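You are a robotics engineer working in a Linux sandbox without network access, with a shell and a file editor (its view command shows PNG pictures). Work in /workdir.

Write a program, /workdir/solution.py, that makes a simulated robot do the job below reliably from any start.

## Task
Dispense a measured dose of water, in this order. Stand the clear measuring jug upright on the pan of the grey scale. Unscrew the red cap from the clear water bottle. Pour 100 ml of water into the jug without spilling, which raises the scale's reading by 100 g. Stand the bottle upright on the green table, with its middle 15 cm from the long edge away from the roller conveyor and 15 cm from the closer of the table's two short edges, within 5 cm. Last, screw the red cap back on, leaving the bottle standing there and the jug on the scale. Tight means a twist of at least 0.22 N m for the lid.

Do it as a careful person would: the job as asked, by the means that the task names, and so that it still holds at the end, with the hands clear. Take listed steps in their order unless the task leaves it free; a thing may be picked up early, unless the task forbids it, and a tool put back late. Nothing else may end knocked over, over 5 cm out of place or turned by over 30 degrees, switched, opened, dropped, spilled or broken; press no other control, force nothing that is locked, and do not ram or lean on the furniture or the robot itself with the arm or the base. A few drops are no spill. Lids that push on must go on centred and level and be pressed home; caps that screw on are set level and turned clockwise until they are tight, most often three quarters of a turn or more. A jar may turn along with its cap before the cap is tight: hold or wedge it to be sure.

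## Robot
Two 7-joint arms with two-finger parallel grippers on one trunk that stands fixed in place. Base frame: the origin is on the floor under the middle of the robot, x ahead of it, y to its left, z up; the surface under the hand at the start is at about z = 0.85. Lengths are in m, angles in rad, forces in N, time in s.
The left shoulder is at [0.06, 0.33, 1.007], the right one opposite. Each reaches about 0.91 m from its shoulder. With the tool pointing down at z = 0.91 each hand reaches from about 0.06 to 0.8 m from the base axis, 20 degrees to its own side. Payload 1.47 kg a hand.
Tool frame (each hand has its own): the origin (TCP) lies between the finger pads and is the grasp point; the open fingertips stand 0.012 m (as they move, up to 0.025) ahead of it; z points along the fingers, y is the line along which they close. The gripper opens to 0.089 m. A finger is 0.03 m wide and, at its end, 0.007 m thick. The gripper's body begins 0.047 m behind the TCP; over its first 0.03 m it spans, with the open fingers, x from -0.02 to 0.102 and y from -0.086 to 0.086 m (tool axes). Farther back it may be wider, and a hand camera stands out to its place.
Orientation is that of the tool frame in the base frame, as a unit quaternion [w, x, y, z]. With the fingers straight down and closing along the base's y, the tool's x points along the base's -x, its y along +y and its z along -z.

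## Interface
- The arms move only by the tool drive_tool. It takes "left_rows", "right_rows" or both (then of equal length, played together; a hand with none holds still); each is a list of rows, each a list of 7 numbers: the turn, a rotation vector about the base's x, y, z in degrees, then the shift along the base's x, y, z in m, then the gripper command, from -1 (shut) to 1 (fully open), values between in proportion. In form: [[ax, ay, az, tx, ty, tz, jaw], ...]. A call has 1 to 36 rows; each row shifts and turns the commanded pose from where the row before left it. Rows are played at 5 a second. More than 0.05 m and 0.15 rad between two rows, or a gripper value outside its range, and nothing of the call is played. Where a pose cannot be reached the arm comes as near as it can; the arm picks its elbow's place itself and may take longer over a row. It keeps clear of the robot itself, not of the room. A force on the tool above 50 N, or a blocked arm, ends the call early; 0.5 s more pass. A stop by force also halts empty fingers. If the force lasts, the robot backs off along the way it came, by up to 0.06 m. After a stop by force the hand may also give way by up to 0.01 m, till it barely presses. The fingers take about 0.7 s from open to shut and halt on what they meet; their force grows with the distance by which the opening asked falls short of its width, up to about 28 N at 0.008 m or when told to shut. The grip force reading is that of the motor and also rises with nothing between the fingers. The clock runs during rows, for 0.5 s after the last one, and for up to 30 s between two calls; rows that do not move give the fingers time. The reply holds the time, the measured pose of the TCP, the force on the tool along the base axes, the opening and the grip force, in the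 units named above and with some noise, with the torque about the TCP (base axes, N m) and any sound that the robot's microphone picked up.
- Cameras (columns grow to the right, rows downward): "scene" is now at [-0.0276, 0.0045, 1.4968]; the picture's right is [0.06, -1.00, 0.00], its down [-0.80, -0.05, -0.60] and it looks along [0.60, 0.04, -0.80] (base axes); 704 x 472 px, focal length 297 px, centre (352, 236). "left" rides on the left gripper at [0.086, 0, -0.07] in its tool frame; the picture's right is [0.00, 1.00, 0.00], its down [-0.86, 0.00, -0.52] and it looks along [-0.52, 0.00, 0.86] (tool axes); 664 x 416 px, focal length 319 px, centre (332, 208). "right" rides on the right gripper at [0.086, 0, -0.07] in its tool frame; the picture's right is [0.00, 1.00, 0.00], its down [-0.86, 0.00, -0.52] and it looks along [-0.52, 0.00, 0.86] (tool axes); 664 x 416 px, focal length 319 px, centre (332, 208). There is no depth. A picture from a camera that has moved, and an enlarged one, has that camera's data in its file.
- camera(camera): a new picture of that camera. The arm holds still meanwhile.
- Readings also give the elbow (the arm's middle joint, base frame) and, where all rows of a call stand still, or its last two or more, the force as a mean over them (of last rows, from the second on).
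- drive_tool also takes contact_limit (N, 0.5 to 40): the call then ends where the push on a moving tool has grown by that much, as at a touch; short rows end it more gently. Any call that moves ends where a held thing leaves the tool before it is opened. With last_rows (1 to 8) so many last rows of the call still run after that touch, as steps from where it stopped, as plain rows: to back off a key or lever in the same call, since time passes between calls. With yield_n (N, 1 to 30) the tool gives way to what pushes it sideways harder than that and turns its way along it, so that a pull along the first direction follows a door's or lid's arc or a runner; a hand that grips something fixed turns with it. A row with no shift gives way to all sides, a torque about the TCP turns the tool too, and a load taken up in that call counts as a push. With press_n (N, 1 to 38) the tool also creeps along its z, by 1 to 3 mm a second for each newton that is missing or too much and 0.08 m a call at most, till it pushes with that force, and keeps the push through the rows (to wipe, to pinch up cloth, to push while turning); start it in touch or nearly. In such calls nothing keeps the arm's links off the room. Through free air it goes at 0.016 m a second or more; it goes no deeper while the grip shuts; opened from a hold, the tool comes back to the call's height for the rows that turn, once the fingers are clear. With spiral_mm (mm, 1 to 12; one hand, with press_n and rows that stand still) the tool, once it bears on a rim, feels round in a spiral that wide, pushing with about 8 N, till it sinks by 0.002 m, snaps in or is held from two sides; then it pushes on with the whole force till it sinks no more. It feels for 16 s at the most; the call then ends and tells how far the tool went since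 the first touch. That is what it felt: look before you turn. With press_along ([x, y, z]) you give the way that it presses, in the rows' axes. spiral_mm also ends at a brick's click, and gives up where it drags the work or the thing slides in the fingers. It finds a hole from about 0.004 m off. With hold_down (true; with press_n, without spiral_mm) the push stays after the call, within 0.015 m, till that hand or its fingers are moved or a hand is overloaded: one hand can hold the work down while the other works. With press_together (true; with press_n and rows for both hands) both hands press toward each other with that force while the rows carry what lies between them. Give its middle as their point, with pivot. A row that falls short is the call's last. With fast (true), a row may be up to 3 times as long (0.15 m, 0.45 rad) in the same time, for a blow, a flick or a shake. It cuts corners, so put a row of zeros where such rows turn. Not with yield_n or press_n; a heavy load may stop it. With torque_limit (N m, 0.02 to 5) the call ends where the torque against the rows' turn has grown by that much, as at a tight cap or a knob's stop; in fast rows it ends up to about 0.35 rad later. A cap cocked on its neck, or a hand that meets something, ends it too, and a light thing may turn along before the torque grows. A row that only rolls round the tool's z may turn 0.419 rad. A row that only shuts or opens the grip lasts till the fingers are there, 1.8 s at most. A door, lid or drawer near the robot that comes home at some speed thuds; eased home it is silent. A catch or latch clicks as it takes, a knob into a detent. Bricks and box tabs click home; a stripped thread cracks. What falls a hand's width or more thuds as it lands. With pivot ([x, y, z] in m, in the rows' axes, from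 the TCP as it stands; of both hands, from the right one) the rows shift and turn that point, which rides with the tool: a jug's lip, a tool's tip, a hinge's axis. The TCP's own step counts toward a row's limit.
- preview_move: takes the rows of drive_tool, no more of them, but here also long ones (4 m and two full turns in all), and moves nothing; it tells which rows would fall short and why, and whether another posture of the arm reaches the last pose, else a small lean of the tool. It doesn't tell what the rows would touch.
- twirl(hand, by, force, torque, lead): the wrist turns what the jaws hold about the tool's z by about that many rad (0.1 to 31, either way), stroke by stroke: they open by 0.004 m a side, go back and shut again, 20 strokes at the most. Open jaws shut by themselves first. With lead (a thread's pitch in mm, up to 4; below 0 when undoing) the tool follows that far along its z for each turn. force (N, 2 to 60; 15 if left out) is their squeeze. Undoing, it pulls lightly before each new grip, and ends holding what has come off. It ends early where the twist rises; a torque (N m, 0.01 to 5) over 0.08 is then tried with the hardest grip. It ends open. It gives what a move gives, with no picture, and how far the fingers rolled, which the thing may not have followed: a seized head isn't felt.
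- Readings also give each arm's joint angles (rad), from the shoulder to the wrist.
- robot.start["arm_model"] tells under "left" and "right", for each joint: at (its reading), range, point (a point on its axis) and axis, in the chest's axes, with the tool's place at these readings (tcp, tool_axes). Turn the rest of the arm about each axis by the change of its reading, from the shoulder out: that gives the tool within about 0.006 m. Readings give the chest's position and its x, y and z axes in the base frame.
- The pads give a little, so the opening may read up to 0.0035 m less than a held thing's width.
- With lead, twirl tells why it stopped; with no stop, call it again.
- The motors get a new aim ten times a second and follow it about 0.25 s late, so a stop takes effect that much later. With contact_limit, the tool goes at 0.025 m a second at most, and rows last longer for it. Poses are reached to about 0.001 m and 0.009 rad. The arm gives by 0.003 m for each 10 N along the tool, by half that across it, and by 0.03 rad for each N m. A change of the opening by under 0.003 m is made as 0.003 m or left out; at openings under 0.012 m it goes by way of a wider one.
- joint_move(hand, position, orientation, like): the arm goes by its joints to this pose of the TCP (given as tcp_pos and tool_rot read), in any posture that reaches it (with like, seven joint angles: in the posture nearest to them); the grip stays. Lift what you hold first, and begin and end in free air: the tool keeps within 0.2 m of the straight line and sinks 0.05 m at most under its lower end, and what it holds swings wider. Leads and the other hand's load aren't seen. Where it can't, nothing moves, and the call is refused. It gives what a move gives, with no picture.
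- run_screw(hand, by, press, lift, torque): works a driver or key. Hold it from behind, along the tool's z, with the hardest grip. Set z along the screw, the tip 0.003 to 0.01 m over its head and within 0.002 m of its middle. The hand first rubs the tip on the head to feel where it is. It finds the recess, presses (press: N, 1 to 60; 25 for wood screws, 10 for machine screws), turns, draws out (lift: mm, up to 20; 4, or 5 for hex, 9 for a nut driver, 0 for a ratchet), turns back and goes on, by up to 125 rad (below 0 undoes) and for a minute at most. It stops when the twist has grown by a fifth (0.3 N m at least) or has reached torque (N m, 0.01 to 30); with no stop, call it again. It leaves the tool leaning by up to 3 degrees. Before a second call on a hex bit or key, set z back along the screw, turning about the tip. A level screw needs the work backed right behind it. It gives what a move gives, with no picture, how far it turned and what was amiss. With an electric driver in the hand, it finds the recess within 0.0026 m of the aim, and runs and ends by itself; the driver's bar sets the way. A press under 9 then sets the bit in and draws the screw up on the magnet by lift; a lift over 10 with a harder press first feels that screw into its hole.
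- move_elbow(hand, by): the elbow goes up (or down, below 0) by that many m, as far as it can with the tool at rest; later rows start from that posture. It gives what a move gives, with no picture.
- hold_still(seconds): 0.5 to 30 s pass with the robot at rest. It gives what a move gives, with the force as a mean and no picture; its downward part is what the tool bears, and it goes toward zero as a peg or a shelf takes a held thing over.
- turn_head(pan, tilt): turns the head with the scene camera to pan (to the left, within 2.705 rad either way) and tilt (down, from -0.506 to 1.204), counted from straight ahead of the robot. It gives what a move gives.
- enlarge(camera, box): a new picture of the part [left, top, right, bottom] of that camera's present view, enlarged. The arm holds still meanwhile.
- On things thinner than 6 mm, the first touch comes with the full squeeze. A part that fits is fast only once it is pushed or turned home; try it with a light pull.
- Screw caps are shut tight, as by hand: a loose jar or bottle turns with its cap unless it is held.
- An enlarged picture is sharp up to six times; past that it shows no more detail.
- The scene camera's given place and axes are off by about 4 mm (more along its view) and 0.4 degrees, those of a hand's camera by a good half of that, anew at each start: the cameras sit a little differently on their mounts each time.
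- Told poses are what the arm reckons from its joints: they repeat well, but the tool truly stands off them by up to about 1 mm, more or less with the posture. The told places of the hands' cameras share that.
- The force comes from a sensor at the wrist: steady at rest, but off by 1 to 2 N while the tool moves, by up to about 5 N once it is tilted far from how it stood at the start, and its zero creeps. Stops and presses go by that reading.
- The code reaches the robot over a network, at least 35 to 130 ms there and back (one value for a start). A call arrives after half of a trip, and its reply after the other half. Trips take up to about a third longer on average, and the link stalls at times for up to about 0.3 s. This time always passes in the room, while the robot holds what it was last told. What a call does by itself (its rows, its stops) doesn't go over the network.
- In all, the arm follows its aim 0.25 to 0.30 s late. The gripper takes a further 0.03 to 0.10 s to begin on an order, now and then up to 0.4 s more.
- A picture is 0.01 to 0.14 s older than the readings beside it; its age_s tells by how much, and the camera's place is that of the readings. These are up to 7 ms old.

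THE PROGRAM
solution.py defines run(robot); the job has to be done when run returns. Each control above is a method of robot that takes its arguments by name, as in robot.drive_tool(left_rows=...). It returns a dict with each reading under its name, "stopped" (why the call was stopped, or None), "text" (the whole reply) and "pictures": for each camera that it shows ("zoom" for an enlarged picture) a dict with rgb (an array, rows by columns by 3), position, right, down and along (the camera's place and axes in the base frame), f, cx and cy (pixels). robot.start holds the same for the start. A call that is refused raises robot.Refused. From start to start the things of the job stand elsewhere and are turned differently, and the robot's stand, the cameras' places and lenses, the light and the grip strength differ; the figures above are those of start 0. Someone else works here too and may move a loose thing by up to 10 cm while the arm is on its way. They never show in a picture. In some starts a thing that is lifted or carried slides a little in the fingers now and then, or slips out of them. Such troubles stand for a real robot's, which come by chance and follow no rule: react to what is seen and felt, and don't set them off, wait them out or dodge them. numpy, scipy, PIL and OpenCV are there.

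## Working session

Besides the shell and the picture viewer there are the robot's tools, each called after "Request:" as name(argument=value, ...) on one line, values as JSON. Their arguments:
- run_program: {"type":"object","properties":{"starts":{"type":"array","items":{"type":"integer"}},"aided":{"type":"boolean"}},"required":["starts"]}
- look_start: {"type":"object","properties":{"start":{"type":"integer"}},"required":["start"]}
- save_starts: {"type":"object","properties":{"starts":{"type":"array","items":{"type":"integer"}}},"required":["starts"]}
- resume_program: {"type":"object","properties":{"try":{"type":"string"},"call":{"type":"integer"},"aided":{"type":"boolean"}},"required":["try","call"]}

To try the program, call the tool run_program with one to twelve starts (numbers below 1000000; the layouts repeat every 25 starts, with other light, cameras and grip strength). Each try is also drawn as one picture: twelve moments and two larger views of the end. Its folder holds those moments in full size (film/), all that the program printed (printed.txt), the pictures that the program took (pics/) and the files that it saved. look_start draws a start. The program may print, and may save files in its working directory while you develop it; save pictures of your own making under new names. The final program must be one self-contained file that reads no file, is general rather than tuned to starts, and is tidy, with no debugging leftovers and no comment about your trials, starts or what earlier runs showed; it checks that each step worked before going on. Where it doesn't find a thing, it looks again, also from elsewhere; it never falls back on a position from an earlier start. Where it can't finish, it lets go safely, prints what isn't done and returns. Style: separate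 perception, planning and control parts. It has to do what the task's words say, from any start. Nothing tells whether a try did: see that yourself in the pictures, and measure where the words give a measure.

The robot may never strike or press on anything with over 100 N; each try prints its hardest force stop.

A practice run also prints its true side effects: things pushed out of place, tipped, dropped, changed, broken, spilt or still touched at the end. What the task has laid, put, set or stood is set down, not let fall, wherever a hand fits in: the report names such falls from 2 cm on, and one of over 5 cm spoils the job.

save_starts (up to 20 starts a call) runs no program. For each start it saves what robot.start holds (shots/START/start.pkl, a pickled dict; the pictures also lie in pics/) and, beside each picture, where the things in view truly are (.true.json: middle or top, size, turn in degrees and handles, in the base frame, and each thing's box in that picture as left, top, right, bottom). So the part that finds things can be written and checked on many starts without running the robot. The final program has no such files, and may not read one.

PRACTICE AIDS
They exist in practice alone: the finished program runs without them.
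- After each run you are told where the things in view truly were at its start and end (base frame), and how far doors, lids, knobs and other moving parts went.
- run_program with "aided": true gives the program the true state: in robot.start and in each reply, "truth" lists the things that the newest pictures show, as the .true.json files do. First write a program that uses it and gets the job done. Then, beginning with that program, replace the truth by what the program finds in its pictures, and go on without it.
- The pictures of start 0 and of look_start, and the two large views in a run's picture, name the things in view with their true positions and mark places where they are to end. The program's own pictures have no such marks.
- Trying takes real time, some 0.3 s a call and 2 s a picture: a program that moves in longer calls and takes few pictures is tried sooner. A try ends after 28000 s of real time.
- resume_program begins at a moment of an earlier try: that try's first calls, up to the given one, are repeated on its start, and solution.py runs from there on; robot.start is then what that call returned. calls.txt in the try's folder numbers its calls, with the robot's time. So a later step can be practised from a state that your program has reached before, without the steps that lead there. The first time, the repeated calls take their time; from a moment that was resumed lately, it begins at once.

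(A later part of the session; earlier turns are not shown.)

```bash
cd /workdir; cat dev/parts/10_perception.py; cat dev/ld.py
```

```text
# ======================================================================================
# Perception
# ======================================================================================

TABLE_COLOUR = np.array([118.0, 134.0, 125.0])      # what white balance makes of it


class View:
    """A picture with its camera, white-balanced by the given channel gains."""

    def __init__(self, picture, gains=(1.0, 1.0, 1.0)):
        self.rgb = np.asarray(picture["rgb"], np.float32) * np.float32(gains)
        self.position = np.array(picture["position"], float)
        self.axes = np.array([picture["right"], picture["down"], picture["along"]], float)
        self.f = float(picture["f"])
        self.centre = np.array([picture["cx"], picture["cy"]], float) - 0.5
        self.size = np.array(self.rgb.shape[1::-1])
        self._edge_fields = {}

    def depth(self, points):
        return (np.asarray(points) - self.position) @ self.axes[2]

    def project(self, points):
        local = (np.asarray(points) - self.position) @ self.axes.T
        return self.centre + self.f * local[..., :2] / np.maximum(local[..., 2:], 1e-3)

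    def shows(self, points, margin=0):
        pixels = self.project(points)
        return np.all((pixels >= margin) & (pixels < self.size - margin), axis=-1)

    def ray(self, pixel):
        """The direction through a pixel, scaled to unit depth."""
        return self.axes[2] + ((np.asarray(pixel) - self.centre) / self.f) @ self.axes[:2]

    def on_level(self, pixel, z):
        ray = self.ray(pixel)
        return self.position + ray * (z - self.position[2]) / ray[..., 2:]

    def sample(self, image, points):
        """The image's values at a two-dimensional array of points; zero outside."""
        return cv2.remap(image, self.project(points).astype(np.float32), None,
                         cv2.INTER_LINEAR)

    def edge_field(self, spread):
        """Edge directions as doubled-angle vectors, alike for faint and strong edges."""
        if spread not in self._edge_fields:
            grey = cv2.GaussianBlur(np.sqrt(self.rgb.mean(axis=2) + 20.0), (0, 0), 0.8)
            gx, gy = cv2.Sobel(grey, -1, 1, 0), cv2.Sobel(grey, -1, 0, 1)
            tensor = np.dstack([gy * gy - gx * gx, -2 * gx * gy, gx * gx + gy * gy])
            tensor = cv2.GaussianBlur(tensor, (0, 0), 1.0)
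            grain = np.percentile(tensor[..., 2], 30) + 1e-4
            field = tensor[..., :2] / (tensor[..., 2:] + 8.0 * grain)
            self._edge_fields[spread] = cv2.GaussianBlur(field, (0, 0), spread)
        return self._edge_fields[spread]


def level_grid(x_range, y_range, step, z):
    x, y = np.meshgrid(np.arange(*x_range, step), np.arange(*y_range, step), indexing="ij")
    return np.dstack([x, y, np.full_like(x, z)])


def white_balance(view):
    """Channel gains that give the table in front of the robot its known colour."""
    grid = level_grid((0.35, 0.65), (-0.3, 0.4), 0.01, TABLE_Z)
    colours = view.sample(view.rgb, grid)[view.shows(grid, 2)]
    if len(colours) < 100:
        return np.ones(3)
    gains = TABLE_COLOUR / np.maximum(np.median(colours, axis=0), 1.0)
    return gains / gains.mean()


def climb(score, start, steps, halvings=4):
    """Pattern search for a maximum; score takes one row of parameters per candidate."""
    best, steps = np.array(start, float), np.array(steps, float)
    moves = np.array(list(itertools.product((0, -1, 1), repeat=len(best))))
    moves = moves[np.abs(moves).sum(axis=1) <= 3]
    for _ in range(60):
        values = score(best + moves * steps)
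        choice = int(np.argmax(values))
        best += moves[choice] * steps
        if choice == 0:
            steps, halvings = steps / 2, halvings - 1
            if halvings < 0:
                break
    return best, float(values[choice])


# ---- The table -----------------------------------------------------------------------

def find_table(view):
    """The frame at the table's near right corner: x into the table, y along its front."""
    grid = level_grid((0.1, 0.75), (-0.8, 0.6), 0.003, TABLE_Z)
    colours = cv2.GaussianBlur(view.sample(view.rgb, grid), (0, 0), 1.0)
    green = (2 * colours[..., 1] - colours[..., 0] - colours[..., 2]) / (colours.sum(2) + 1)
    mask = ((green > 0.02) & (green < 0.15) & (colours[..., 1] > 50)).astype(np.uint8)
    mask = cv2.morphologyEx(mask, cv2.MORPH_OPEN, np.ones((7, 7), np.uint8))
    count, labels, stats, _ = cv2.connectedComponentsWithStats(mask)
    if count < 2 or stats[1:, cv2.CC_STAT_AREA].max() < 0.15 / 0.003 ** 2:
        return None
    top = labels == 1 + np.argmax(stats[1:, cv2.CC_STAT_AREA])
    soft = cv2.GaussianBlur(top.astype(np.float32), (0, 0), 2.0)
    front = np.c_[np.zeros(60), np.linspace(0.01, 0.7, 60)]
    end = np.c_[np.linspace(0.01, 0.38, 40), np.zeros(40)]
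    inward = np.r_[np.tile([0.006, 0.0], (60, 1)), np.tile([0.0, 0.006], (40, 1))]

    def contrast(corners):
        cos, sin = np.cos(corners[:, 2:]), np.sin(corners[:, 2:])
        total = 0.0
        for side in (1, -1):
            x, y = (np.r_[front, end] + side * inward).T
            cells = np.dstack([corners[:, 1:2] + sin * x + cos * y - grid[0, 0, 1],
                               corners[:, 0:1] + cos * x - sin * y - grid[0, 0, 0]]) / 0.003
            total = total + side * cv2.remap(soft, np.float32(cells), None, cv2.INTER_LINEAR)
        return total.mean(axis=1)

    guess = np.percentile(grid[top][:, :2], 0.5, axis=0)
    corner, quality = climb(contrast, [*guess, 0.0], [0.008, 0.008, 0.02])
    return standing(corner, TABLE_Z, corner[2]) if quality > 0.35 else None


# ---- Outlines: the jug and the scale -------------------------------------------------

def curve(points, closed=False):
    """Points of a curve with its tangents."""
    points = np.asarray(points, float)
    if closed:
        return points, unit(np.roll(points, -1, axis=0) - np.roll(points, 1, axis=0))
    return points, unit(np.gradient(points, axis=0))


def circle(radius, z, count, centre=(0.0, 0.0)):
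    angles = np.linspace(0.0, 2 * np.pi, count, endpoint=False)
    return np.c_[centre[0] + radius * np.cos(angles), centre[1] + radius * np.sin(angles),
                 np.full(count, z)]


def rounded_rectangle(centre, size, corner, count):
    half = np.array(size[:2]) / 2 - corner
    arc = np.linspace(0.0, np.pi / 2, 8)
    path = np.concatenate([
        half * signs + corner * np.c_[np.cos(arc + k * np.pi / 2), np.sin(arc + k * np.pi / 2)]
        for k, signs in enumerate([(1, 1), (-1, 1), (-1, -1), (1, -1), (1, 1)])])[:33]
    length = np.r_[0.0, np.cumsum(np.linalg.norm(np.diff(path, axis=0), axis=1))]
    at = np.linspace(0.0, length[-1], count, endpoint=False)
    return centre + np.c_[np.interp(at, length, path[:, 0]), np.interp(at, length, path[:, 1]),
                          np.zeros(count)]


class Outline:
    """Fixed curves of a thing, in its own frame."""

    def __init__(self, curves):
        self.points = np.concatenate([points for points, _ in curves])
        self.tangents = np.concatenate([tangents for _, tangents in curves])

    def seen_from(self, cameras):
        """Points and tangents for each camera place; a zero tangent means no edge."""
        shape = (len(cameras),) + self.points.shape
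        return np.broadcast_to(self.points, shape), np.broadcast_to(self.tangents, shape)


class JugOutline(Outline):
    """Rim, floor and flanks of the jug; in detail also the spout and the handle."""

    HANDLE = np.array([(0.064, 0.131), (0.072, 0.131), (0.080, 0.130), (0.088, 0.127),
                       (0.094, 0.120)] + [(HANDLE_REACH, z) for z in
                                          np.linspace(0.111, 0.042, 11)])
    HANDLE_WIDTH, HANDLE_THICKNESS = 0.022, 0.009

    def __init__(self, detailed):
        count = 72 if detailed else 24
        radius = JUG_RIM_RADIUS
        if detailed:
            off_spout = np.linspace(-np.pi, np.pi, count, endpoint=False)
            radius = radius + 0.0135 * np.exp(-(np.abs(off_spout) / 0.33) ** 1.6)
        super().__init__([curve(circle(radius, JUG_HEIGHT, count), closed=True),
                          curve(circle(0.0455, 0.006, count * 2 // 3), closed=True)])
        self.flank_heights = np.linspace(0.012, 0.13, count // 4)
        self.handle = curve(np.insert(self.HANDLE, 1, 0.0, axis=1)) if detailed else None

    def seen_from(self, cameras):
        parts = [super().seen_from(cameras)] + [self._flank(cameras, side) for side in (1, -1)]
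        if self.handle:
            parts += [self._handle_edge(cameras, side) for side in (1, -1)]
        return tuple(np.concatenate(arrays, axis=1) for arrays in zip(*parts))

    def _flank(self, cameras, side):
        ratio = ((JUG_FOOT_RADIUS + JUG_FLARE * cameras[:, 2])
                 / np.hypot(cameras[:, 0], cameras[:, 1]))
        angle = np.arctan2(cameras[:, 1], cameras[:, 0]) + side * np.arccos(np.clip(ratio, -1, 1))
        outward = np.c_[np.cos(angle), np.sin(angle), np.zeros_like(angle)][:, None]
        slope = UP + JUG_FLARE * outward
        points = JUG_FOOT_RADIUS * outward + self.flank_heights[:, None] * slope
        return points, np.broadcast_to(slope * (np.abs(ratio) < 1)[:, None, None], points.shape)

    def _handle_edge(self, cameras, side):
        middle, along = self.handle
        wide = np.array([0.0, self.HANDLE_WIDTH / 2, 0.0])
        thick = np.cross(along, [0.0, self.HANDLE_THICKNESS / 2, 0.0])
        across = np.cross(along, cameras[:, None] - middle)
        a, b = (across @ wide)[..., None], (across * thick).sum(axis=2, keepdims=True)
        points = middle + side * (a * wide + b * thick) / (np.hypot(a, b) + 1e-12)
        return points, np.broadcast_to(along, points.shape)


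def scale_outline(count):
    top = np.array([0.0, 0.0, SCALE_SIZE[2]])
    return Outline([curve(points, closed=True) for points in (
        rounded_rectangle(top, SCALE_SIZE, 0.022, count),
        rounded_rectangle(np.array(DISPLAY_CENTRE), DISPLAY_SIZE, 0.001, count // 3),
        circle(BUTTON_RADIUS, BUTTON_CENTRE[2], count // 8, BUTTON_CENTRE))])


JUG_ROUGH, JUG_DETAILED = JugOutline(False), JugOutline(True)
SCALE_ROUGH, SCALE_DETAILED = scale_outline(40), scale_outline(120)


def outline_match(views, outline, places, rotations, slack):
    """How well the edges in the views follow an outline, from -1 to 1, for many poses.

    slack is the misplacement, in m, that the match should still respond to.
    """
    total = np.zeros(len(places))
    for view in views:
        distance = max(float(view.depth(places.mean(axis=0))), 0.15)
        field = view.edge_field(max(0.5, round(2 * slack * view.f / distance) / 2))
        for first in range(0, len(places), 2000):
            part = slice(first, first + 2000)
            offset, rotation = places[part] - view.position, rotations[part]
            points, tangents = outline.seen_from(-np.einsum("ni,nij->nj", offset, rotation))
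            to_camera = np.float32(rotation.transpose(0, 2, 1) @ view.axes.T)
            points = np.float32(points) @ to_camera + np.float32(offset @ view.axes.T)[:, None]
            tangents = np.float32(tangents) @ to_camera
            flat = points[..., :2] / np.maximum(points[..., 2:], 1e-3)
            du, dv = np.moveaxis(tangents[..., :2] - flat * tangents[..., 2:], 2, 0)
            seen = cv2.remap(field, flat * np.float32(view.f) + np.float32(view.centre), None,
                             cv2.INTER_LINEAR)
            agreement = seen[..., 0] * (du * du - dv * dv) + seen[..., 1] * 2 * du * dv
            total[part] += (agreement / (du * du + dv * dv + 1e-6)).mean(axis=1)
    return total / len(views)


def rest_poses(rest, rows):
    """Poses of a thing that rests as given, shifted and turned by rows of x, y, yaw."""
    rotations = Rotation.from_rotvec(rows[:, 2:3] * UP).as_matrix()
    return rotations @ rest.p + rows * [1.0, 1.0, 0.0], rotations @ rest.R


def fit_resting(views, outline, rest, start, slacks):
    """Refine x, y and yaw with ever less slack; gives them and their match."""
    for slack in slacks:
        start, quality = climb(
            lambda rows: outline_match(views, outline, *rest_poses(rest, rows), slack),
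            start, [slack, slack, slack / 0.06], halvings=2)
    return start, quality


def rough_places(views, outline, rest, area, step, yaws, count):
    """The best few distinct rows of x, y, yaw for an outline within a rectangle."""
    rows = np.stack(np.meshgrid(np.arange(*area[0], step), np.arange(*area[1], step), yaws),
                    axis=-1).reshape(-1, 3)
    values = outline_match(views, outline, *rest_poses(rest, rows), step / 2)
    chosen = []
    for _ in range(count):
        row = rows[np.argmax(values)]
        chosen.append(row)
        values[(np.hypot(*(rows - row)[:, :2].T) < 2.5 * step)
               & (np.abs(wrap(rows[:, 2] - row[2])) < 0.4)] = -1.0
    return chosen


@dataclass
class Sighting:
    pose: Pose
    quality: float


def best_sighting(views, outline, starts):
    """Fit an outline from each pair of a resting pose and x, y, yaw; keep the best."""
    fits = [(rest, *fit_resting(views, outline, rest, row, (0.003,))) for rest, row in starts]
    fits = [(rest, *fit_resting(views, outline, rest, row, (0.0015, 0.0007)))
            for rest, row, _ in sorted(fits, key=lambda fit: -fit[2])[:3]]
    rest, row, quality = max(fits, key=lambda fit: fit[2])
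    return Sighting(standing(row, 0.0, row[2]) @ rest, quality)


def square_around(place, half):
    return (place[0] - half, place[0] + half), (place[1] - half, place[1] + half)


def find_scale(views, area):
    rest = standing((0.0, 0.0), TABLE_Z)
    yaws = np.radians(np.arange(0, 360, 7.5))
    rows = rough_places(views, SCALE_ROUGH, rest, area, 0.008, yaws, 8)
    return best_sighting(views, SCALE_DETAILED, [(rest, row) for row in rows])


def find_upright_jug(views, area, z):
    rest = standing((0.0, 0.0), z)
    yaws = np.radians(np.arange(0, 360, 6.0))
    starts = []
    for row in rough_places(views, JUG_ROUGH, rest, area, 0.004, [0.0], 5):
        row, _ = fit_resting(views, JUG_ROUGH, rest, row, (0.002,))
        rows = np.c_[np.tile(row[:2], (len(yaws), 1)), yaws]
        values = outline_match(views, JUG_DETAILED, *rest_poses(rest, rows), 0.0015)
        starts.append((rest, rows[np.argmax(values)]))
    return best_sighting(views, JUG_DETAILED, starts)


def lying_rest(side):
    """The jug on its flank with its mouth towards +x, rolled onto the handle at one side."""
    flank = turn((0.0, 1.0, 0.0), np.pi / 2 - np.arctan(JUG_FLARE))
    return Pose(np.array([-JUG_HEIGHT / 2, 0.0, TABLE_Z + JUG_FOOT_RADIUS]),
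                flank @ turn(UP, side * np.radians(63.0)))


def find_lying_jug(views, area):
    yaws = np.radians(np.arange(0, 360, 7.5))
    rows = rough_places(views, JUG_ROUGH, lying_rest(1), area, 0.008, yaws, 8)
    return best_sighting(views, JUG_DETAILED,
                         [(lying_rest(side), row) for row in rows for side in (1, -1)])

import glob, json, cv2, numpy as np, time, sys, os
np.set_printoptions(precision=4,suppress=True,linewidth=170)
for f in sorted(glob.glob('/workdir/dev/parts/*.py')): exec(compile(open(f).read(),f,'exec'),globals())
def pic(path):
    d=json.load(open(path[:-4]+'.json')); d['rgb']=cv2.imread(path)[:,:,::-1].copy(); return d
def save(im,name='t'): cv2.imwrite(f'/workdir/pics/{name}.png',np.ascontiguousarray(np.clip(im,0,255).astype(np.uint8)[:,:,::-1]))
def draw(view,outline,pose,im=None,col=(255,255,0),k=1):
    im=np.clip(view.rgb,0,255).astype(np.uint8).copy() if im is None else im
    if k!=1: im=cv2.resize(im,None,fx=k,fy=k,interpolation=cv2.INTER_CUBIC)
    P,T=outline.seen_from(pose.inverse().apply(view.position)[None])
    for u,v in (view.project(pose.apply(P[0]))+0.5)*k-0.5: cv2.circle(im,(int(round(u)),int(round(v))),1,col,-1)
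    return im
def tile(ims,cols):
    H=max(i.shape[0] for i in ims);W=max(i.shape[1] for i in ims)
    M=np.zeros((H*((len(ims)+cols-1)//cols),W*cols,3),np.uint8)
    for k,i in enumerate(ims): M[(k//cols)*H:(k//cols)*H+i.shape[0],(k%cols)*W:(k%cols)*W+i.shape[1]]=np.clip(i,0,255)
    return M
```

```bash
cd /workdir; cat dev/kin.py dev/armlib.py dev/explib.py
```

```text
import numpy as np, pickle
from scipy.spatial.transform import Rotation as Rot
def axis_rot(a,t):
    x,y,z=a; c,s=np.cos(t),np.sin(t); C=1-c
    return np.array([[c+x*x*C,x*y*C-z*s,x*z*C+y*s],[y*x*C+z*s,c+y*y*C,y*z*C-x*s],[z*x*C-y*s,z*y*C+x*s,c+z*z*C]])
class Arm:
    def __init__(s,m,chest):
        s.at=np.array(m['at']); s.rng=np.array(m['range']); s.pt=np.array(m['point'])+chest
        s.ax=np.array(m['axis']); s.ax/=np.linalg.norm(s.ax,axis=1)[:,None]
        s.tcp=np.array(m['tcp'])+chest; s.R=Rot.from_matrix(np.array(m['tool_axes']).T).as_matrix()
    def fk(s,q):
        R=np.eye(3); t=np.zeros(3); P=[];A=[]
        for i in range(7):
            p=R@s.pt[i]+t; a=R@s.ax[i]; P.append(p);A.append(a)
            Ri=axis_rot(a,q[i]-s.at[i]); R=Ri@R; t=Ri@(t-p)+p
        return R@s.tcp+t,R@s.R,np.array(P),np.array(A)
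    def ik(s,p,R,q0,it=80,margin=0.05):
        q=np.array(q0,float)
        for k in range(it):
            pp,RR,P,A=s.fk(q)
            e=np.r_[p-pp,0.3*Rot.from_matrix(R@RR.T).as_rotvec()]
            if np.linalg.norm(e)<2e-4: return q,True
            J=np.vstack([np.cross(A,pp-P).T,0.3*A.T])
            dq=J.T@np.linalg.solve(J@J.T+1e-4*np.eye(6),e)
            dq*=min(1,0.3/np.abs(dq).max())
            q=np.clip(q+dq,s.rng[:,0]+margin,s.rng[:,1]-margin)
        return q,False
def load(s=0):
    d=pickle.load(open(f'/workdir/shots/{s}/start.pkl','rb'))
    return {h:Arm(d['arm_model'][h],np.array(d['chest position'])) for h in ('left','right')}
def side(h,pitch=0,roll=0):
    z=np.array([np.cos(h)*np.cos(pitch),np.sin(h)*np.cos(pitch),-np.sin(pitch)])
    x=np.array([np.cos(h)*np.sin(pitch),np.sin(h)*np.sin(pitch),np.cos(pitch)])
    return np.c_[x,np.cross(z,x),z]@axis_rot([0,0,1],roll)
def down(yaw):
    return axis_rot([0,0,1],yaw)@np.diag([-1.,1,-1])
class Arm:
    def __init__(s,m,chest):
        s.at=np.array(m['at']); s.rng=np.array(m['range']); s.pt=np.array(m['point'])+chest
        s.ax=np.array(m['axis']); s.ax/=np.linalg.norm(s.ax,axis=1)[:,None]
        s.tcp=np.array(m['tcp'])+chest; s.R=Rot.from_matrix(np.array(m['tool_axes']).T).as_matrix()
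    def fk(s,q):
        R=np.eye(3); t=np.zeros(3); P=[];A=[]
        for i in range(7):
            p=R@s.pt[i]+t; a=R@s.ax[i]; P.append(p);A.append(a)
            Ri=axis_rot(a,q[i]-s.at[i]); R=Ri@R; t=Ri@(t-p)+p
        return R@s.tcp+t,R@s.R,np.array(P),np.array(A)
    def ik(s,p,R,q0,it=80,margin=0.05):
        q=np.array(q0,float)
        for k in range(it):
            pp,RR,P,A=s.fk(q)
            e=np.r_[p-pp,0.3*Rot.from_matrix(R@RR.T).as_rotvec()]
            if np.linalg.norm(e)<2e-4: return q,True
            J=np.vstack([np.cross(A,pp-P).T,0.3*A.T])
            dq=J.T@np.linalg.solve(J@J.T+1e-4*np.eye(6),e)
            dq*=min(1,0.3/np.abs(dq).max())
            q=np.clip(q+dq,s.rng[:,0]+margin,s.rng[:,1]-margin)
        return q,False
import numpy as np, pickle, os, sys
from scipy.spatial.transform import Rotation as Rot
np.set_printoptions(precision=4,suppress=True,linewidth=170)
def axis_rot(a,t):
    return Rot.from_rotvec(np.array(a,float)*t).as_matrix()
def side(h,pitch=0,roll=0):
    z=np.array([np.cos(h)*np.cos(pitch),np.sin(h)*np.cos(pitch),-np.sin(pitch)])
    x=np.array([np.cos(h)*np.sin(pitch),np.sin(h)*np.sin(pitch),np.cos(pitch)])
    return np.c_[x,np.cross(z,x),z]@axis_rot([0,0,1],roll)
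def down(yaw):
    return axis_rot([0,0,1],yaw)@np.diag([-1.,1,-1])
def quat(R):
    x,y,z,w=Rot.from_matrix(R).as_quat(); return [float(w),float(x),float(y),float(z)]
class Bot:
    def __init__(s,robot):
        s.r=robot; s.last=dict(robot.start); s.jaw={'left':1.,'right':1.}; s.n=0; s.cmd={}
    def call(s,name,**k):
        r=getattr(s.r,name)(**k); s.last.update(r)
        if name in('twirl','joint_move') or r.get('stopped'): s.cmd={}
        return r
    def pose(s,h):
        w,x,y,z=s.last[h+'_tool_rot']
        return np.array(s.last[h+'_tcp_pos']),Rot.from_quat([x,y,z,w]).as_matrix()
    def move(s,h,p=None,R=None,jaw=None,step=0.04,astep=0.12,**k):
        p0,R0=s.cmd.get(h) or s.pose(h)
        p=p0 if p is None else np.array(p,float); R=R0 if R is None else R
        if jaw is not None: s.jaw[h]=jaw
        rv=Rot.from_matrix(R@R0.T).as_rotvec()
        n=int(max(1,np.ceil(np.linalg.norm(p-p0)/step),np.ceil(np.linalg.norm(rv)/astep)))
        row=[float(v) for v in np.r_[np.degrees(rv)/n,(p-p0)/n,s.jaw[h]]]
        s.cmd[h]=(p,R)
        while n>0:
            r=s.call('drive_tool',**{h+'_rows':[row]*min(n,36)},**k); n-=36
            if r['stopped']: print('stopped',r['stopped']); break
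        return r
    def grip(s,h,jaw):
        s.jaw[h]=jaw
        return s.call('drive_tool',**{h+'_rows':[[0,0,0,0,0,0,jaw]]*2})
    def jmove(s,h,p,R,like=None):
        k={} if like is None else {'like':[float(v) for v in like]}
        return s.call('joint_move',hand=h,position=[float(v) for v in p],orientation=quat(R),**k)
    def zoom(s,cam,pic,P,half):
        d=np.array(P)-pic['position']; z=d@pic['along']
        u=pic['cx']+pic['f']*(d@pic['right'])/z; v=pic['cy']+pic['f']*(d@pic['down'])/z
        r=pic['f']*half/z; H,W=pic['rgb'].shape[:2]
        box=[int(max(0,u-r)),int(max(0,v-r)),int(min(W,u+r)),int(min(H,v+r))]
        return s.call('enlarge',camera=cam,box=box)['pictures']['zoom']
def truth(r):
    t=r.get('truth')
    if isinstance(t,dict): t=t.get('things',t)
    return {x['name']:x for x in t}
def info(p): return {k:(v.shape if k=='rgb' else v) for k,v in p.items()}
def show(b,h): 
    l=b.last; print(h,l['time_s'],l[h+'_tcp_pos'],l[h+'_joint angles'],'F',l[h+'_ft_force'],'T',l[h+'_ft_torque'],'w',l[h+'_grip_width'],l[h+'_grip_force'],l['stopped'])
def best_q(arm,p,R,seed):
    q,ok=arm.ik(np.array(p),R,seed); print('ik',ok,q,'J6',arm.fk(q)[2][5]); return q
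def extra(r):
    print({k:v for k,v in r.items() if not k.startswith(('left_','right_','chest','head','truth','pictures','text','time'))})
    print('   TEXT:',[l for l in r['text'].split('\n') if not l.startswith(('left_','right_','chest','head','time'))])
def tr(b,*names):
    T=truth(b.last)
    for n in names:
        t=[v for k,v in T.items() if n in k]
        print('   truth',n,[{k:x[k] for k in x if k in('centre','yaw','tilt','foot_top_z')or k not in('name','size','box','handles')} for x in t])
def arms():
    d=pickle.load(open('/workdir/shots/0/start.pkl','rb'))
    return {h:Arm(d['arm_model'][h],np.array(d['chest position'])) for h in ('left','right')}
```

```bash
cd /workdir; for f in e3 e4 e5 e6; do echo "#### $f"; cat dev/$f.py; done; cat solution.py | tail -50
```

```text
#### e3
def run(robot):
    b=Bot(robot); A=arms(); print(robot.start.keys())
    bot=np.array([0.457,-0.281]); 
    R=side(np.radians(-30),np.radians(6),np.pi); p=np.r_[bot,0.965]
    pre=p-R[:,2]*0.10
    q=best_q(A['left'],pre+[0,0,0.15],R,[1.2,0.6,0,1.9,-2,1,-0.6])
    b.move('left',[0.4,0.1,1.2])
    r=b.jmove('left',pre+[0,0,0.15],R,q); show(b,'left')
    b.move('left',pre,R); show(b,'left')
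    b.call('camera',camera='left')
    b.move('left',p,R,step=0.01,contact_limit=4); show(b,'left')
    b.call('camera',camera='left')
    b.grip('left',-1); show(b,'left')
    b.call('camera',camera='left');sc=b.call('camera',camera='scene')['pictures']['scene']; b.zoom('scene',sc,p+[0,0,0.05],0.2); tr(b,'bottle','lid')
    R2=down(np.radians(180)); c=np.r_[bot,1.096]
    q=best_q(A['right'],c+[0,0,0.08],R2,[0,0,0,1.5,0,1.5,0])
    b.jmove('right',c+[0,0,0.10],R2,q); show(b,'right')
    b.move('right',c+[0,0,0.05],R2,jaw=0.3); show(b,'right')
    b.call('camera',camera='right')
    b.move('right',c+[0,0,0.008],R2,step=0.01,contact_limit=4); show(b,'right')
    b.call('camera',camera='right');sc=b.call('camera',camera='scene')['pictures']['scene']; b.zoom('scene',sc,c,0.06)
    b.grip('right',-1); show(b,'right'); show(b,'left')
    b.call('camera',camera='right');sc=b.call('camera',camera='scene')['pictures']['scene']; b.zoom('scene',sc,c,0.06)
    r=b.call('twirl',hand='right',by=-12.0,force=40,lead=-3.0); extra(r); show(b,'right'); show(b,'left')
    b.call('camera',camera='right');sc=b.call('camera',camera='scene')['pictures']['scene']; b.zoom('scene',sc,c,0.06); tr(b,'bottle','lid')
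#### e4
PROF=np.array([[0,0.0135],[0.021,0.0135],[0.022,0.018],[0.031,0.018],[0.078,0.038],[0.243,0.038]])
def lip_height(th,back,margin=0.012):
    s=np.linspace(0,0.243,200); r=np.interp(s,*PROF.T)-0.0135
    hb=s*np.sin(th)-r*np.cos(th); v=-s*np.cos(th)-r*np.sin(th)
    m=hb<back+margin
    return -(v[m].min() if m.any() else 0)+margin
def run(robot):
    b=Bot(robot); A=arms(); b.jaw={'left':-1,'right':-1}
    pr,Rr=b.pose('right'); b.move('right',pr+[0,0,0.04],step=0.005); show(b,'right')
    b.call('camera',camera='right'); tr(b,'lid')
    b.move('right',[0.33,-0.45,1.2]); show(b,'right')
    p0,R0=b.pose('left'); base=np.array([0.457,-0.281,0.85]); off=p0-base
    b.call('hold_still',seconds=2); show(b,'left')
    b.move('left',p0+[0,0,0.04],step=0.008); b.call('hold_still',seconds=2); show(b,'left')
    jug=np.array([0.648,-0.046])-0.0155*np.array([np.cos(2.48),np.sin(2.48)]); pan=np.array([0.65,-0.048,0.868])
    h=np.radians(-20); d=np.array([np.cos(h+np.pi/2),np.sin(h+np.pi/2),0]); Z=axis_rot([0,0,1],np.radians(10)); k=np.cross([0,0,1],d)
    def pose(deg):
        th=np.radians(deg); Q=axis_rot(k,th)
        back=np.interp(deg,[0,50],[-0.08,0.035])
        z=1.013+max(np.interp(deg,[0,50],[0.125,0.0]),lip_height(th,back),0.243*np.cos(th)+0.052*np.sin(th)-0.13)
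        lip=np.r_[jug,z]+d*(back-0.0585)
        return lip+Q@(Z@off-np.array([0,0,0.243])-0.0135*d),Q@Z@R0
    b.move('left',*pose(0),step=0.015); show(b,'left')
    D=pan+[-0.005,0.105,0]
    Rv=side(np.radians(40),np.radians(55)); cam=pan+[-0.12,0,0.5]; pv=cam-Rv@[0.086,0,-0.07]
    q=best_q(A['right'],pv,Rv,[0.5,0,0,1.5,0,1,0])
    b.move('right',[0.33,-0.4,1.3]); b.jmove('right',pv,Rv,q); show(b,'right')
    for deg in (10,20,30,40,50,60,70): b.move('left',*pose(deg),step=0.015,astep=0.05); show(b,'left')
    rc=b.call('camera',camera='right')['pictures']['right']; sc=b.call('camera',camera='scene')['pictures']['scene']
    for deg in list(np.arange(72,88.1,1.0)):
        b.move('left',*pose(deg),step=0.005,astep=0.02); 
        for i in range(2):
            r=b.call('hold_still',seconds=1.0); b.zoom('right',rc,D,0.05)
            print(deg,b.last['time_s'],np.degrees(np.arccos(-b.pose('left')[1][2,0]/np.cos(np.radians(6)))).round(2),r['left_ft_force'])
        if 'sound' in r['text'].lower() or 'hear' in r['text'].lower(): extra(r)
        if deg in (84,88): b.zoom('right',rc,np.r_[jug,1.0]-0.05*d,0.13)
    for deg in (80,70): 
        b.move('left',*pose(deg),step=0.015,astep=0.05); show(b,'left')
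        b.zoom('right',rc,D,0.05)
    b.call('hold_still',seconds=2.0); b.zoom('right',rc,D,0.05)
#### e5
PROF=np.array([[0,0.0135],[0.021,0.0135],[0.022,0.018],[0.031,0.018],[0.078,0.038],[0.243,0.038]])
def lip_height(th,back,margin=0.012):
    s=np.linspace(0,0.243,200); r=np.interp(s,*PROF.T)-0.0135
    hb=s*np.sin(th)-r*np.cos(th); v=-s*np.cos(th)-r*np.sin(th)
    m=hb<back+margin
    return -(v[m].min() if m.any() else 0)+margin
def run(robot):
    b=Bot(robot); A=arms(); b.jaw={'left':-1,'right':-1}
    b.call('hold_still',seconds=0.5)
    R0=side(np.radians(-30),np.radians(6),np.pi); off=np.array([0,0,0.114])
    jug=np.array([0.648,-0.046])-0.0155*np.array([np.cos(2.48),np.sin(2.48)]); pan=np.array([0.65,-0.048,0.868])
    h=np.radians(-20); d=np.array([np.cos(h+np.pi/2),np.sin(h+np.pi/2),0]); Z=axis_rot([0,0,1],np.radians(10)); k=np.cross([0,0,1],d)
    def pose(deg):
        th=np.radians(deg); Q=axis_rot(k,th)
        back=np.interp(deg,[0,50],[-0.08,0.035])
        z=1.013+max(np.interp(deg,[0,50],[0.125,0.0]),lip_height(th,back),0.243*np.cos(th)+0.052*np.sin(th)-0.13)
        lip=np.r_[jug,z]+d*(back-0.0585)
        return lip+Q@(Z@off-np.array([0,0,0.243])-0.0135*d),Q@Z@R0

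    for deg in (60,50,40,30,20,10,0): b.move('left',*pose(deg),step=0.015,astep=0.05)
    goal=np.array([0.44,-0.25,0.85])
    b.move('left',goal+off+[0,0,0.03],R0,step=0.015); show(b,'left')
    b.move('left',goal+off+[0,0,-0.01],R0,step=0.002,contact_limit=4); show(b,'left')
    b.call('hold_still',seconds=1); show(b,'left')
    b.grip('left',1); show(b,'left'); b.call('camera',camera='scene'); tr(b,'water')
    b.call('hold_still',seconds=1)
    b.grip('left',-1); show(b,'left'); b.call('camera',camera='scene'); tr(b,'water')
    R2=down(np.radians(180)); c=goal+[0,0,0.246+0.008]
    q=best_q(A['right'],c+[0,0,0.08],R2,[0,0,0,1.5,0,1.5,0])
    b.jmove('right',c+[0,0,0.10],R2,q); show(b,'right')
    for dz in (0.06,0.04,0.027):
        b.move('right',c+[0,0,dz],R2,step=0.01); show(b,'right')
        rc=b.call('camera',camera='right')['pictures']['right']; b.zoom('right',rc,c+[0,0,-0.005],0.04); tr(b,'lid')
    b.move('right',c,R2,step=0.001,contact_limit=3); show(b,'right')
    b.call('hold_still',seconds=1); show(b,'right');  rc=b.call('camera',camera='right')['pictures']['right']; b.zoom('right',rc,c+[0,0,-0.005],0.04);tr(b,'lid')
    r=b.call('twirl',hand='right',by=12.0,force=30,lead=3.0,torque=0.4); extra(r); show(b,'right'); show(b,'left')
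    rc=b.call('camera',camera='right')['pictures']['right']; b.zoom('right',rc,c+[0,0,-0.005],0.04); tr(b,'water','lid')
#### e6
import json
def zbox(b,pic,pts):
    d=np.array(pts)-pic['position']; z=d@pic['along']
    u=pic['cx']+pic['f']*(d@pic['right'])/z; v=pic['cy']+pic['f']*(d@pic['down'])/z
    H,W=pic['rgb'].shape[:2]
    return b.call('enlarge',camera='scene',box=[int(max(0,u.min())),int(max(0,v.min())),int(min(W,u.max())),int(min(H,v.max()))])
def run(robot):
    b=Bot(robot); T=truth(robot.start)
    A={h:Arm(robot.start['arm_model'][h],np.array(robot.start['chest position'])) for h in ('left','right')}
    for h,s in (('left',1),('right',-1)):
        p=np.array([0.28,0.46*s,1.27]); R=down(np.radians(180+s*90)*0+np.radians(-90*s))
        q=best_q(A[h],p,R,[0,-0.5,0,1.5,0,2,0]); b.jmove(h,p,R,q); show(b,h)
    b.call('turn_head',pan=0.0,tilt=0.85)
    sc=b.call('camera',camera='scene')['pictures']['scene']; T.update(truth(b.last))
    json.dump(T,open('truth.json','w'))
    for y0,y1 in ((-0.08,0.40),(-0.42,0.08)):
        zbox(b,sc,[[x,y,z] for x in (0.24,0.72) for y in (y0,y1) for z in (0.85,0.9)])
    b.zoom('scene',sc,T['measuring jug']['centre'],0.14)
    b.zoom('scene',sc,np.array(T['kitchen scale pan']['top'])+[0,0.018,0],0.12)
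    b.zoom('scene',sc,np.array(T['deionised water bottle']['centre'])+[0,0,0.02],0.13)
    b.call('camera',camera='left'); b.call('camera',camera='right')
    T=truth(b.last)
    for n in names:
        t=[v for k,v in T.items() if n in k]
        print('   truth',n,[{k:x[k] for k in x if k in('centre','yaw','tilt','foot_top_z')or k not in('name','size','box','handles')} for x in t])
def arms():
    d=pickle.load(open('/workdir/shots/0/start.pkl','rb'))
    return {h:Arm(d['arm_model'][h],np.array(d['chest position'])) for h in ('left','right')}
class Arm:
    def __init__(s,m,chest):
        s.at=np.array(m['at']); s.rng=np.array(m['range']); s.pt=np.array(m['point'])+chest
        s.ax=np.array(m['axis']); s.ax/=np.linalg.norm(s.ax,axis=1)[:,None]
        s.tcp=np.array(m['tcp'])+chest; s.R=Rot.from_matrix(np.array(m['tool_axes']).T).as_matrix()
    def fk(s,q):
        R=np.eye(3); t=np.zeros(3); P=[];A=[]
        for i in range(7):
            p=R@s.pt[i]+t; a=R@s.ax[i]; P.append(p);A.append(a)
            Ri=axis_rot(a,q[i]-s.at[i]); R=Ri@R; t=Ri@(t-p)+p
        return R@s.tcp+t,R@s.R,np.array(P),np.array(A)
    def ik(s,p,R,q0,it=80,margin=0.05):
        q=np.array(q0,float)
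        for k in range(it):
            pp,RR,P,A=s.fk(q)
            e=np.r_[p-pp,0.3*Rot.from_matrix(R@RR.T).as_rotvec()]
            if np.linalg.norm(e)<2e-4: return q,True
            J=np.vstack([np.cross(A,pp-P).T,0.3*A.T])
            dq=J.T@np.linalg.solve(J@J.T+1e-4*np.eye(6),e)
            dq*=min(1,0.3/np.abs(dq).max())
            q=np.clip(q+dq,s.rng[:,0]+margin,s.rng[:,1]-margin)
        return q,False
import json
def zbox(b,pic,pts):
    d=np.array(pts)-pic['position']; z=d@pic['along']
    u=pic['cx']+pic['f']*(d@pic['right'])/z; v=pic['cy']+pic['f']*(d@pic['down'])/z
    H,W=pic['rgb'].shape[:2]
    return b.call('enlarge',camera='scene',box=[int(max(0,u.min())),int(max(0,v.min())),int(min(W,u.max())),int(min(H,v.max()))])
def run(robot):
    b=Bot(robot); T=truth(robot.start)
    A={h:Arm(robot.start['arm_model'][h],np.array(robot.start['chest position'])) for h in ('left','right')}
    for h,s in (('left',1),('right',-1)):
        p=np.array([0.28,0.46*s,1.27]); R=down(np.radians(180+s*90)*0+np.radians(-90*s))
        q=best_q(A[h],p,R,[0,-0.5,0,1.5,0,2,0]); b.jmove(h,p,R,q); show(b,h)
    b.call('turn_head',pan=0.0,tilt=0.85)
    sc=b.call('camera',camera='scene')['pictures']['scene']; T.update(truth(b.last))
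    json.dump(T,open('truth.json','w'))
    for y0,y1 in ((-0.08,0.40),(-0.42,0.08)):
        zbox(b,sc,[[x,y,z] for x in (0.24,0.72) for y in (y0,y1) for z in (0.85,0.9)])
    b.zoom('scene',sc,T['measuring jug']['centre'],0.14)
    b.zoom('scene',sc,np.array(T['kitchen scale pan']['top'])+[0,0.018,0],0.12)
    b.zoom('scene',sc,np.array(T['deionised water bottle']['centre'])+[0,0,0.02],0.13)
    b.call('camera',camera='left'); b.call('camera',camera='right')
```

View /workdir/start0/pics/000_scene.png

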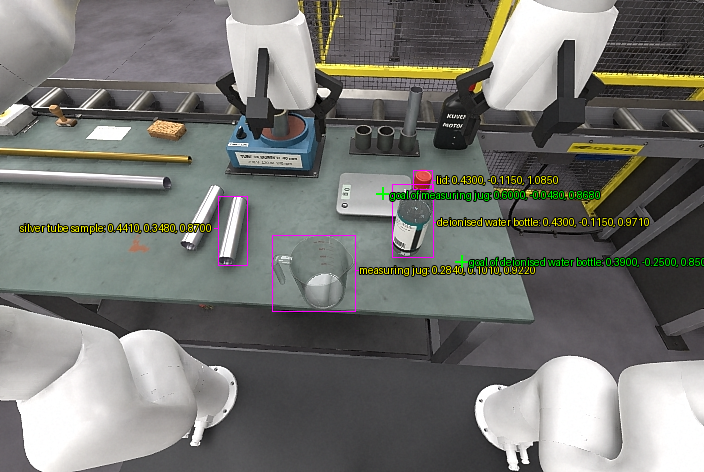

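```bash
cd /workdir; ls runs/007_start2/pics runs/010_start2/pics runs/011_start0/pics| grep -v json; cat dev/mont.py; cat runs/010_start2/printed.txt | head -60
```

```text
runs/007_start2/pics:
034_zoom.png
039_left.png
042_left.png
044_left.png
045_scene.png
046_zoom.png
050_right.png
052_right.png
053_scene.png
054_zoom.png
056_right.png
057_scene.png
058_zoom.png
061_right.png
062_scene.png
063_zoom.png

runs/010_start2/pics:
192_zoom.png
207_scene.png
210_scene.png
213_right.png
214_zoom.png
216_right.png
217_zoom.png
219_right.png
220_zoom.png
223_right.png
224_zoom.png
227_right.png
228_zoom.png

runs/011_start0/pics:
000_left.png
000_right.png
000_scene.png
005_scene.png
006_zoom.png
007_zoom.png
008_zoom.png
009_zoom.png
010_zoom.png
011_left.png
012_right.png
import sys
from PIL import Image
cols=int(sys.argv[1]); sc=float(sys.argv[2]); fs=sys.argv[3:]
ims=[Image.open(f).convert('RGB') for f in fs]
ims=[i.resize((int(i.width*sc),int(i.height*sc)),Image.LANCZOS) if sc!=1 else i for i in ims]
W=max(i.width for i in ims);H=max(i.height for i in ims)
M=Image.new('RGB',(W*cols,H*((len(ims)+cols-1)//cols)))
for k,i in enumerate(ims): M.paste(i,((k%cols)*W,(k//cols)*H))
M.save('/workdir/pics/t.png')
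left 209.7 [0.4391, -0.2497, 0.9941] [0.934, 0.401, 0.237, 1.932, -2.278, 0.902, -0.66] F [-1.0, -0.1, -2.0] T [0.15, 0.14, 0.04] w 0.0738 27.5 None
stopped stopped in row 19 (left hand): the force on the tool changed by as much as was asked; the commanded pose now lies on the row's line, as far along as the tool got
left 214.0 [0.4395, -0.2494, 0.9644] [0.937, 0.456, 0.234, 1.939, -2.328, 0.939, -0.604] F [-1.0, -0.4, -1.1] T [0.16, 0.14, 0.09] w 0.0738 27.5 stopped in row 19 (left hand): the force on the tool changed by as much as was asked; the commanded pose now lies on the row's line, as far along as the tool got
left 215.6 [0.4396, -0.2495, 0.9645] [0.937, 0.456, 0.234, 1.939, -2.33, 0.941, -0.604] F [-1.2, -0.5, -2.2] T [0.15, 0.12, 0.12] w 0.0738 27.9 None
left 216.8 [0.4396, -0.2495, 0.9646] [0.937, 0.456, 0.234, 1.939, -2.33, 0.941, -0.604] F [-1.3, -0.5, 1.3] T [0.14, 0.11, 0.11] w 0.0886 0.1 None
   truth water [{'centre': [0.441, -0.251, 0.971], 'yaw': 160.0, 'tilt': 0, 'foot_top_z': [0.85, 1.093]}]
left 219.8 [0.4394, -0.2496, 0.9646] [0.939, 0.456, 0.234, 1.939, -2.33, 0.942, -0.604] F [-1.2, -0.5, 1.3] T [0.16, 0.11, 0.09] w 0.0738 27.9 None
   truth water [{'centre': [0.441, -0.251, 0.971], 'yaw': 160.0, 'tilt': 0, 'foot_top_z': [0.85, 1.093]}]
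ik True [ 0.0953 -0.2295  0.0913  1.6527  0.0209  1.7175  0.1874] J6 [ 0.3653 -0.2642  1.4309]
right 221.4 [0.4398, -0.25, 1.2043] [0.098, -0.206, 0.089, 1.567, 0.021, 1.775, 0.192] F [-0.3, 0.0, 0.3] T [-0.02, -0.06, 0.0] w 0.0343 27.8 None
right 223.0 [0.4399, -0.2503, 1.1643] [0.099, -0.255, 0.087, 1.737, 0.024, 1.656, 0.178] F [-0.3, 0.1, 0.3] T [-0.04, -0.05, -0.01] w 0.0343 28.0 None
   truth lid [{'centre': [0.439, -0.25, 1.145], 'yaw': -18.0, 'tilt': 1, 'foot_top_z': [1.134, 1.157]}]
right 224.3 [0.4398, -0.2503, 1.1437] [0.099, -0.274, 0.087, 1.815, 0.024, 1.599, 0.176] F [-0.3, -0.1, 0.3] T [-0.01, -0.05, 0.0] w 0.0343 28.0 None
   truth lid [{'centre': [0.439, -0.25, 1.125], 'yaw': -18.0, 'tilt': 1, 'foot_top_z': [1.114, 1.136]}]
right 225.5 [0.4398, -0.2501, 1.1306] [0.099, -0.284, 0.087, 1.862, 0.026, 1.56, 0.175] F [-0.1, 0.1, 0.1] T [-0.04, -0.02, 0.0] w 0.0343 28.1 None
   truth lid [{'centre': [0.439, -0.25, 1.112], 'yaw': -18.0, 'tilt': 1, 'foot_top_z': [1.101, 1.123]}]
stopped stopped in row 11 (right hand): the force on the tool changed by as much as was asked; the commanded pose now lies on the row's line, as far along as the tool got
right 228.4 [0.4401, -0.2503, 1.1229] [0.099, -0.29, 0.087, 1.89, 0.026, 1.539, 0.175] F [-0.5, -0.1, 0.8] T [0.0, -0.05, 0.0] w 0.0343 27.8 stopped in row 11 (right hand): the force on the tool changed by as much as was asked; the commanded pose now lies on the row's line, as far along as the tool got
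right 230.0 [0.4401, -0.2503, 1.1229] [0.099, -0.29, 0.087, 1.89, 0.026, 1.539, 0.175] F [-0.1, -0.2, 0.5] T [0.02, -0.03, 0.01] w 0.0343 27.9 None
   truth lid [{'centre': [0.439, -0.25, 1.104], 'yaw': -18.0, 'tilt': 1, 'foot_top_z': [1.093, 1.115]}]
{'stopped': 'the twist at the wrist rose to the torque asked for', 'fingers rolled': 7.121, 'strokes': 5}
   TEXT: ['fingers rolled: 7.121', 'strokes: 5', 'stopped: the twist at the wrist rose to the torque asked for']
right 280.1 [0.4403, -0.2507, 1.1179] [0.077, -0.286, 0.099, 1.901, 0.042, 1.532, 0.325] F [-0.1, 0.1, 0.2] T [-0.03, -0.01, 0.0] w 0.0511 0.1 the twist at the wrist rose to the torque asked for
left 280.1 [0.4394, -0.2496, 0.9646] [0.939, 0.456, 0.234, 1.939, -2.33, 0.942, -0.604] F [-1.2, -0.7, 1.3] T [0.13, 0.14, 0.08] w 0.0738 27.2 the twist at the wrist rose to the torque asked for
   truth water [{'centre': [0.441, -0.251, 0.972], 'yaw': 160.0, 'tilt': 0, 'foot_top_z': [0.85, 1.093]}]
   truth lid [{'centre': [0.441, -0.251, 1.086], 'yaw': -81.0, 'tilt': 0, 'foot_top_z': [1.074, 1.097]}]
```

```bash
cd /workdir; P=runs/007_start2/pics; Q=runs/010_start2/pics; python dev/mont.py 3 0.7 $P/039_left.png $P/042_left.png $P/050_right.png $P/052_right.png $P/054_zoom.png $P/061_right.png $Q/213_right.png $Q/214_zoom.png $Q/220_zoom.png $Q/224_zoom.png $Q/228_zoom.png runs/011_start0/pics/010_zoom.png
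```

```text
(no output)
```

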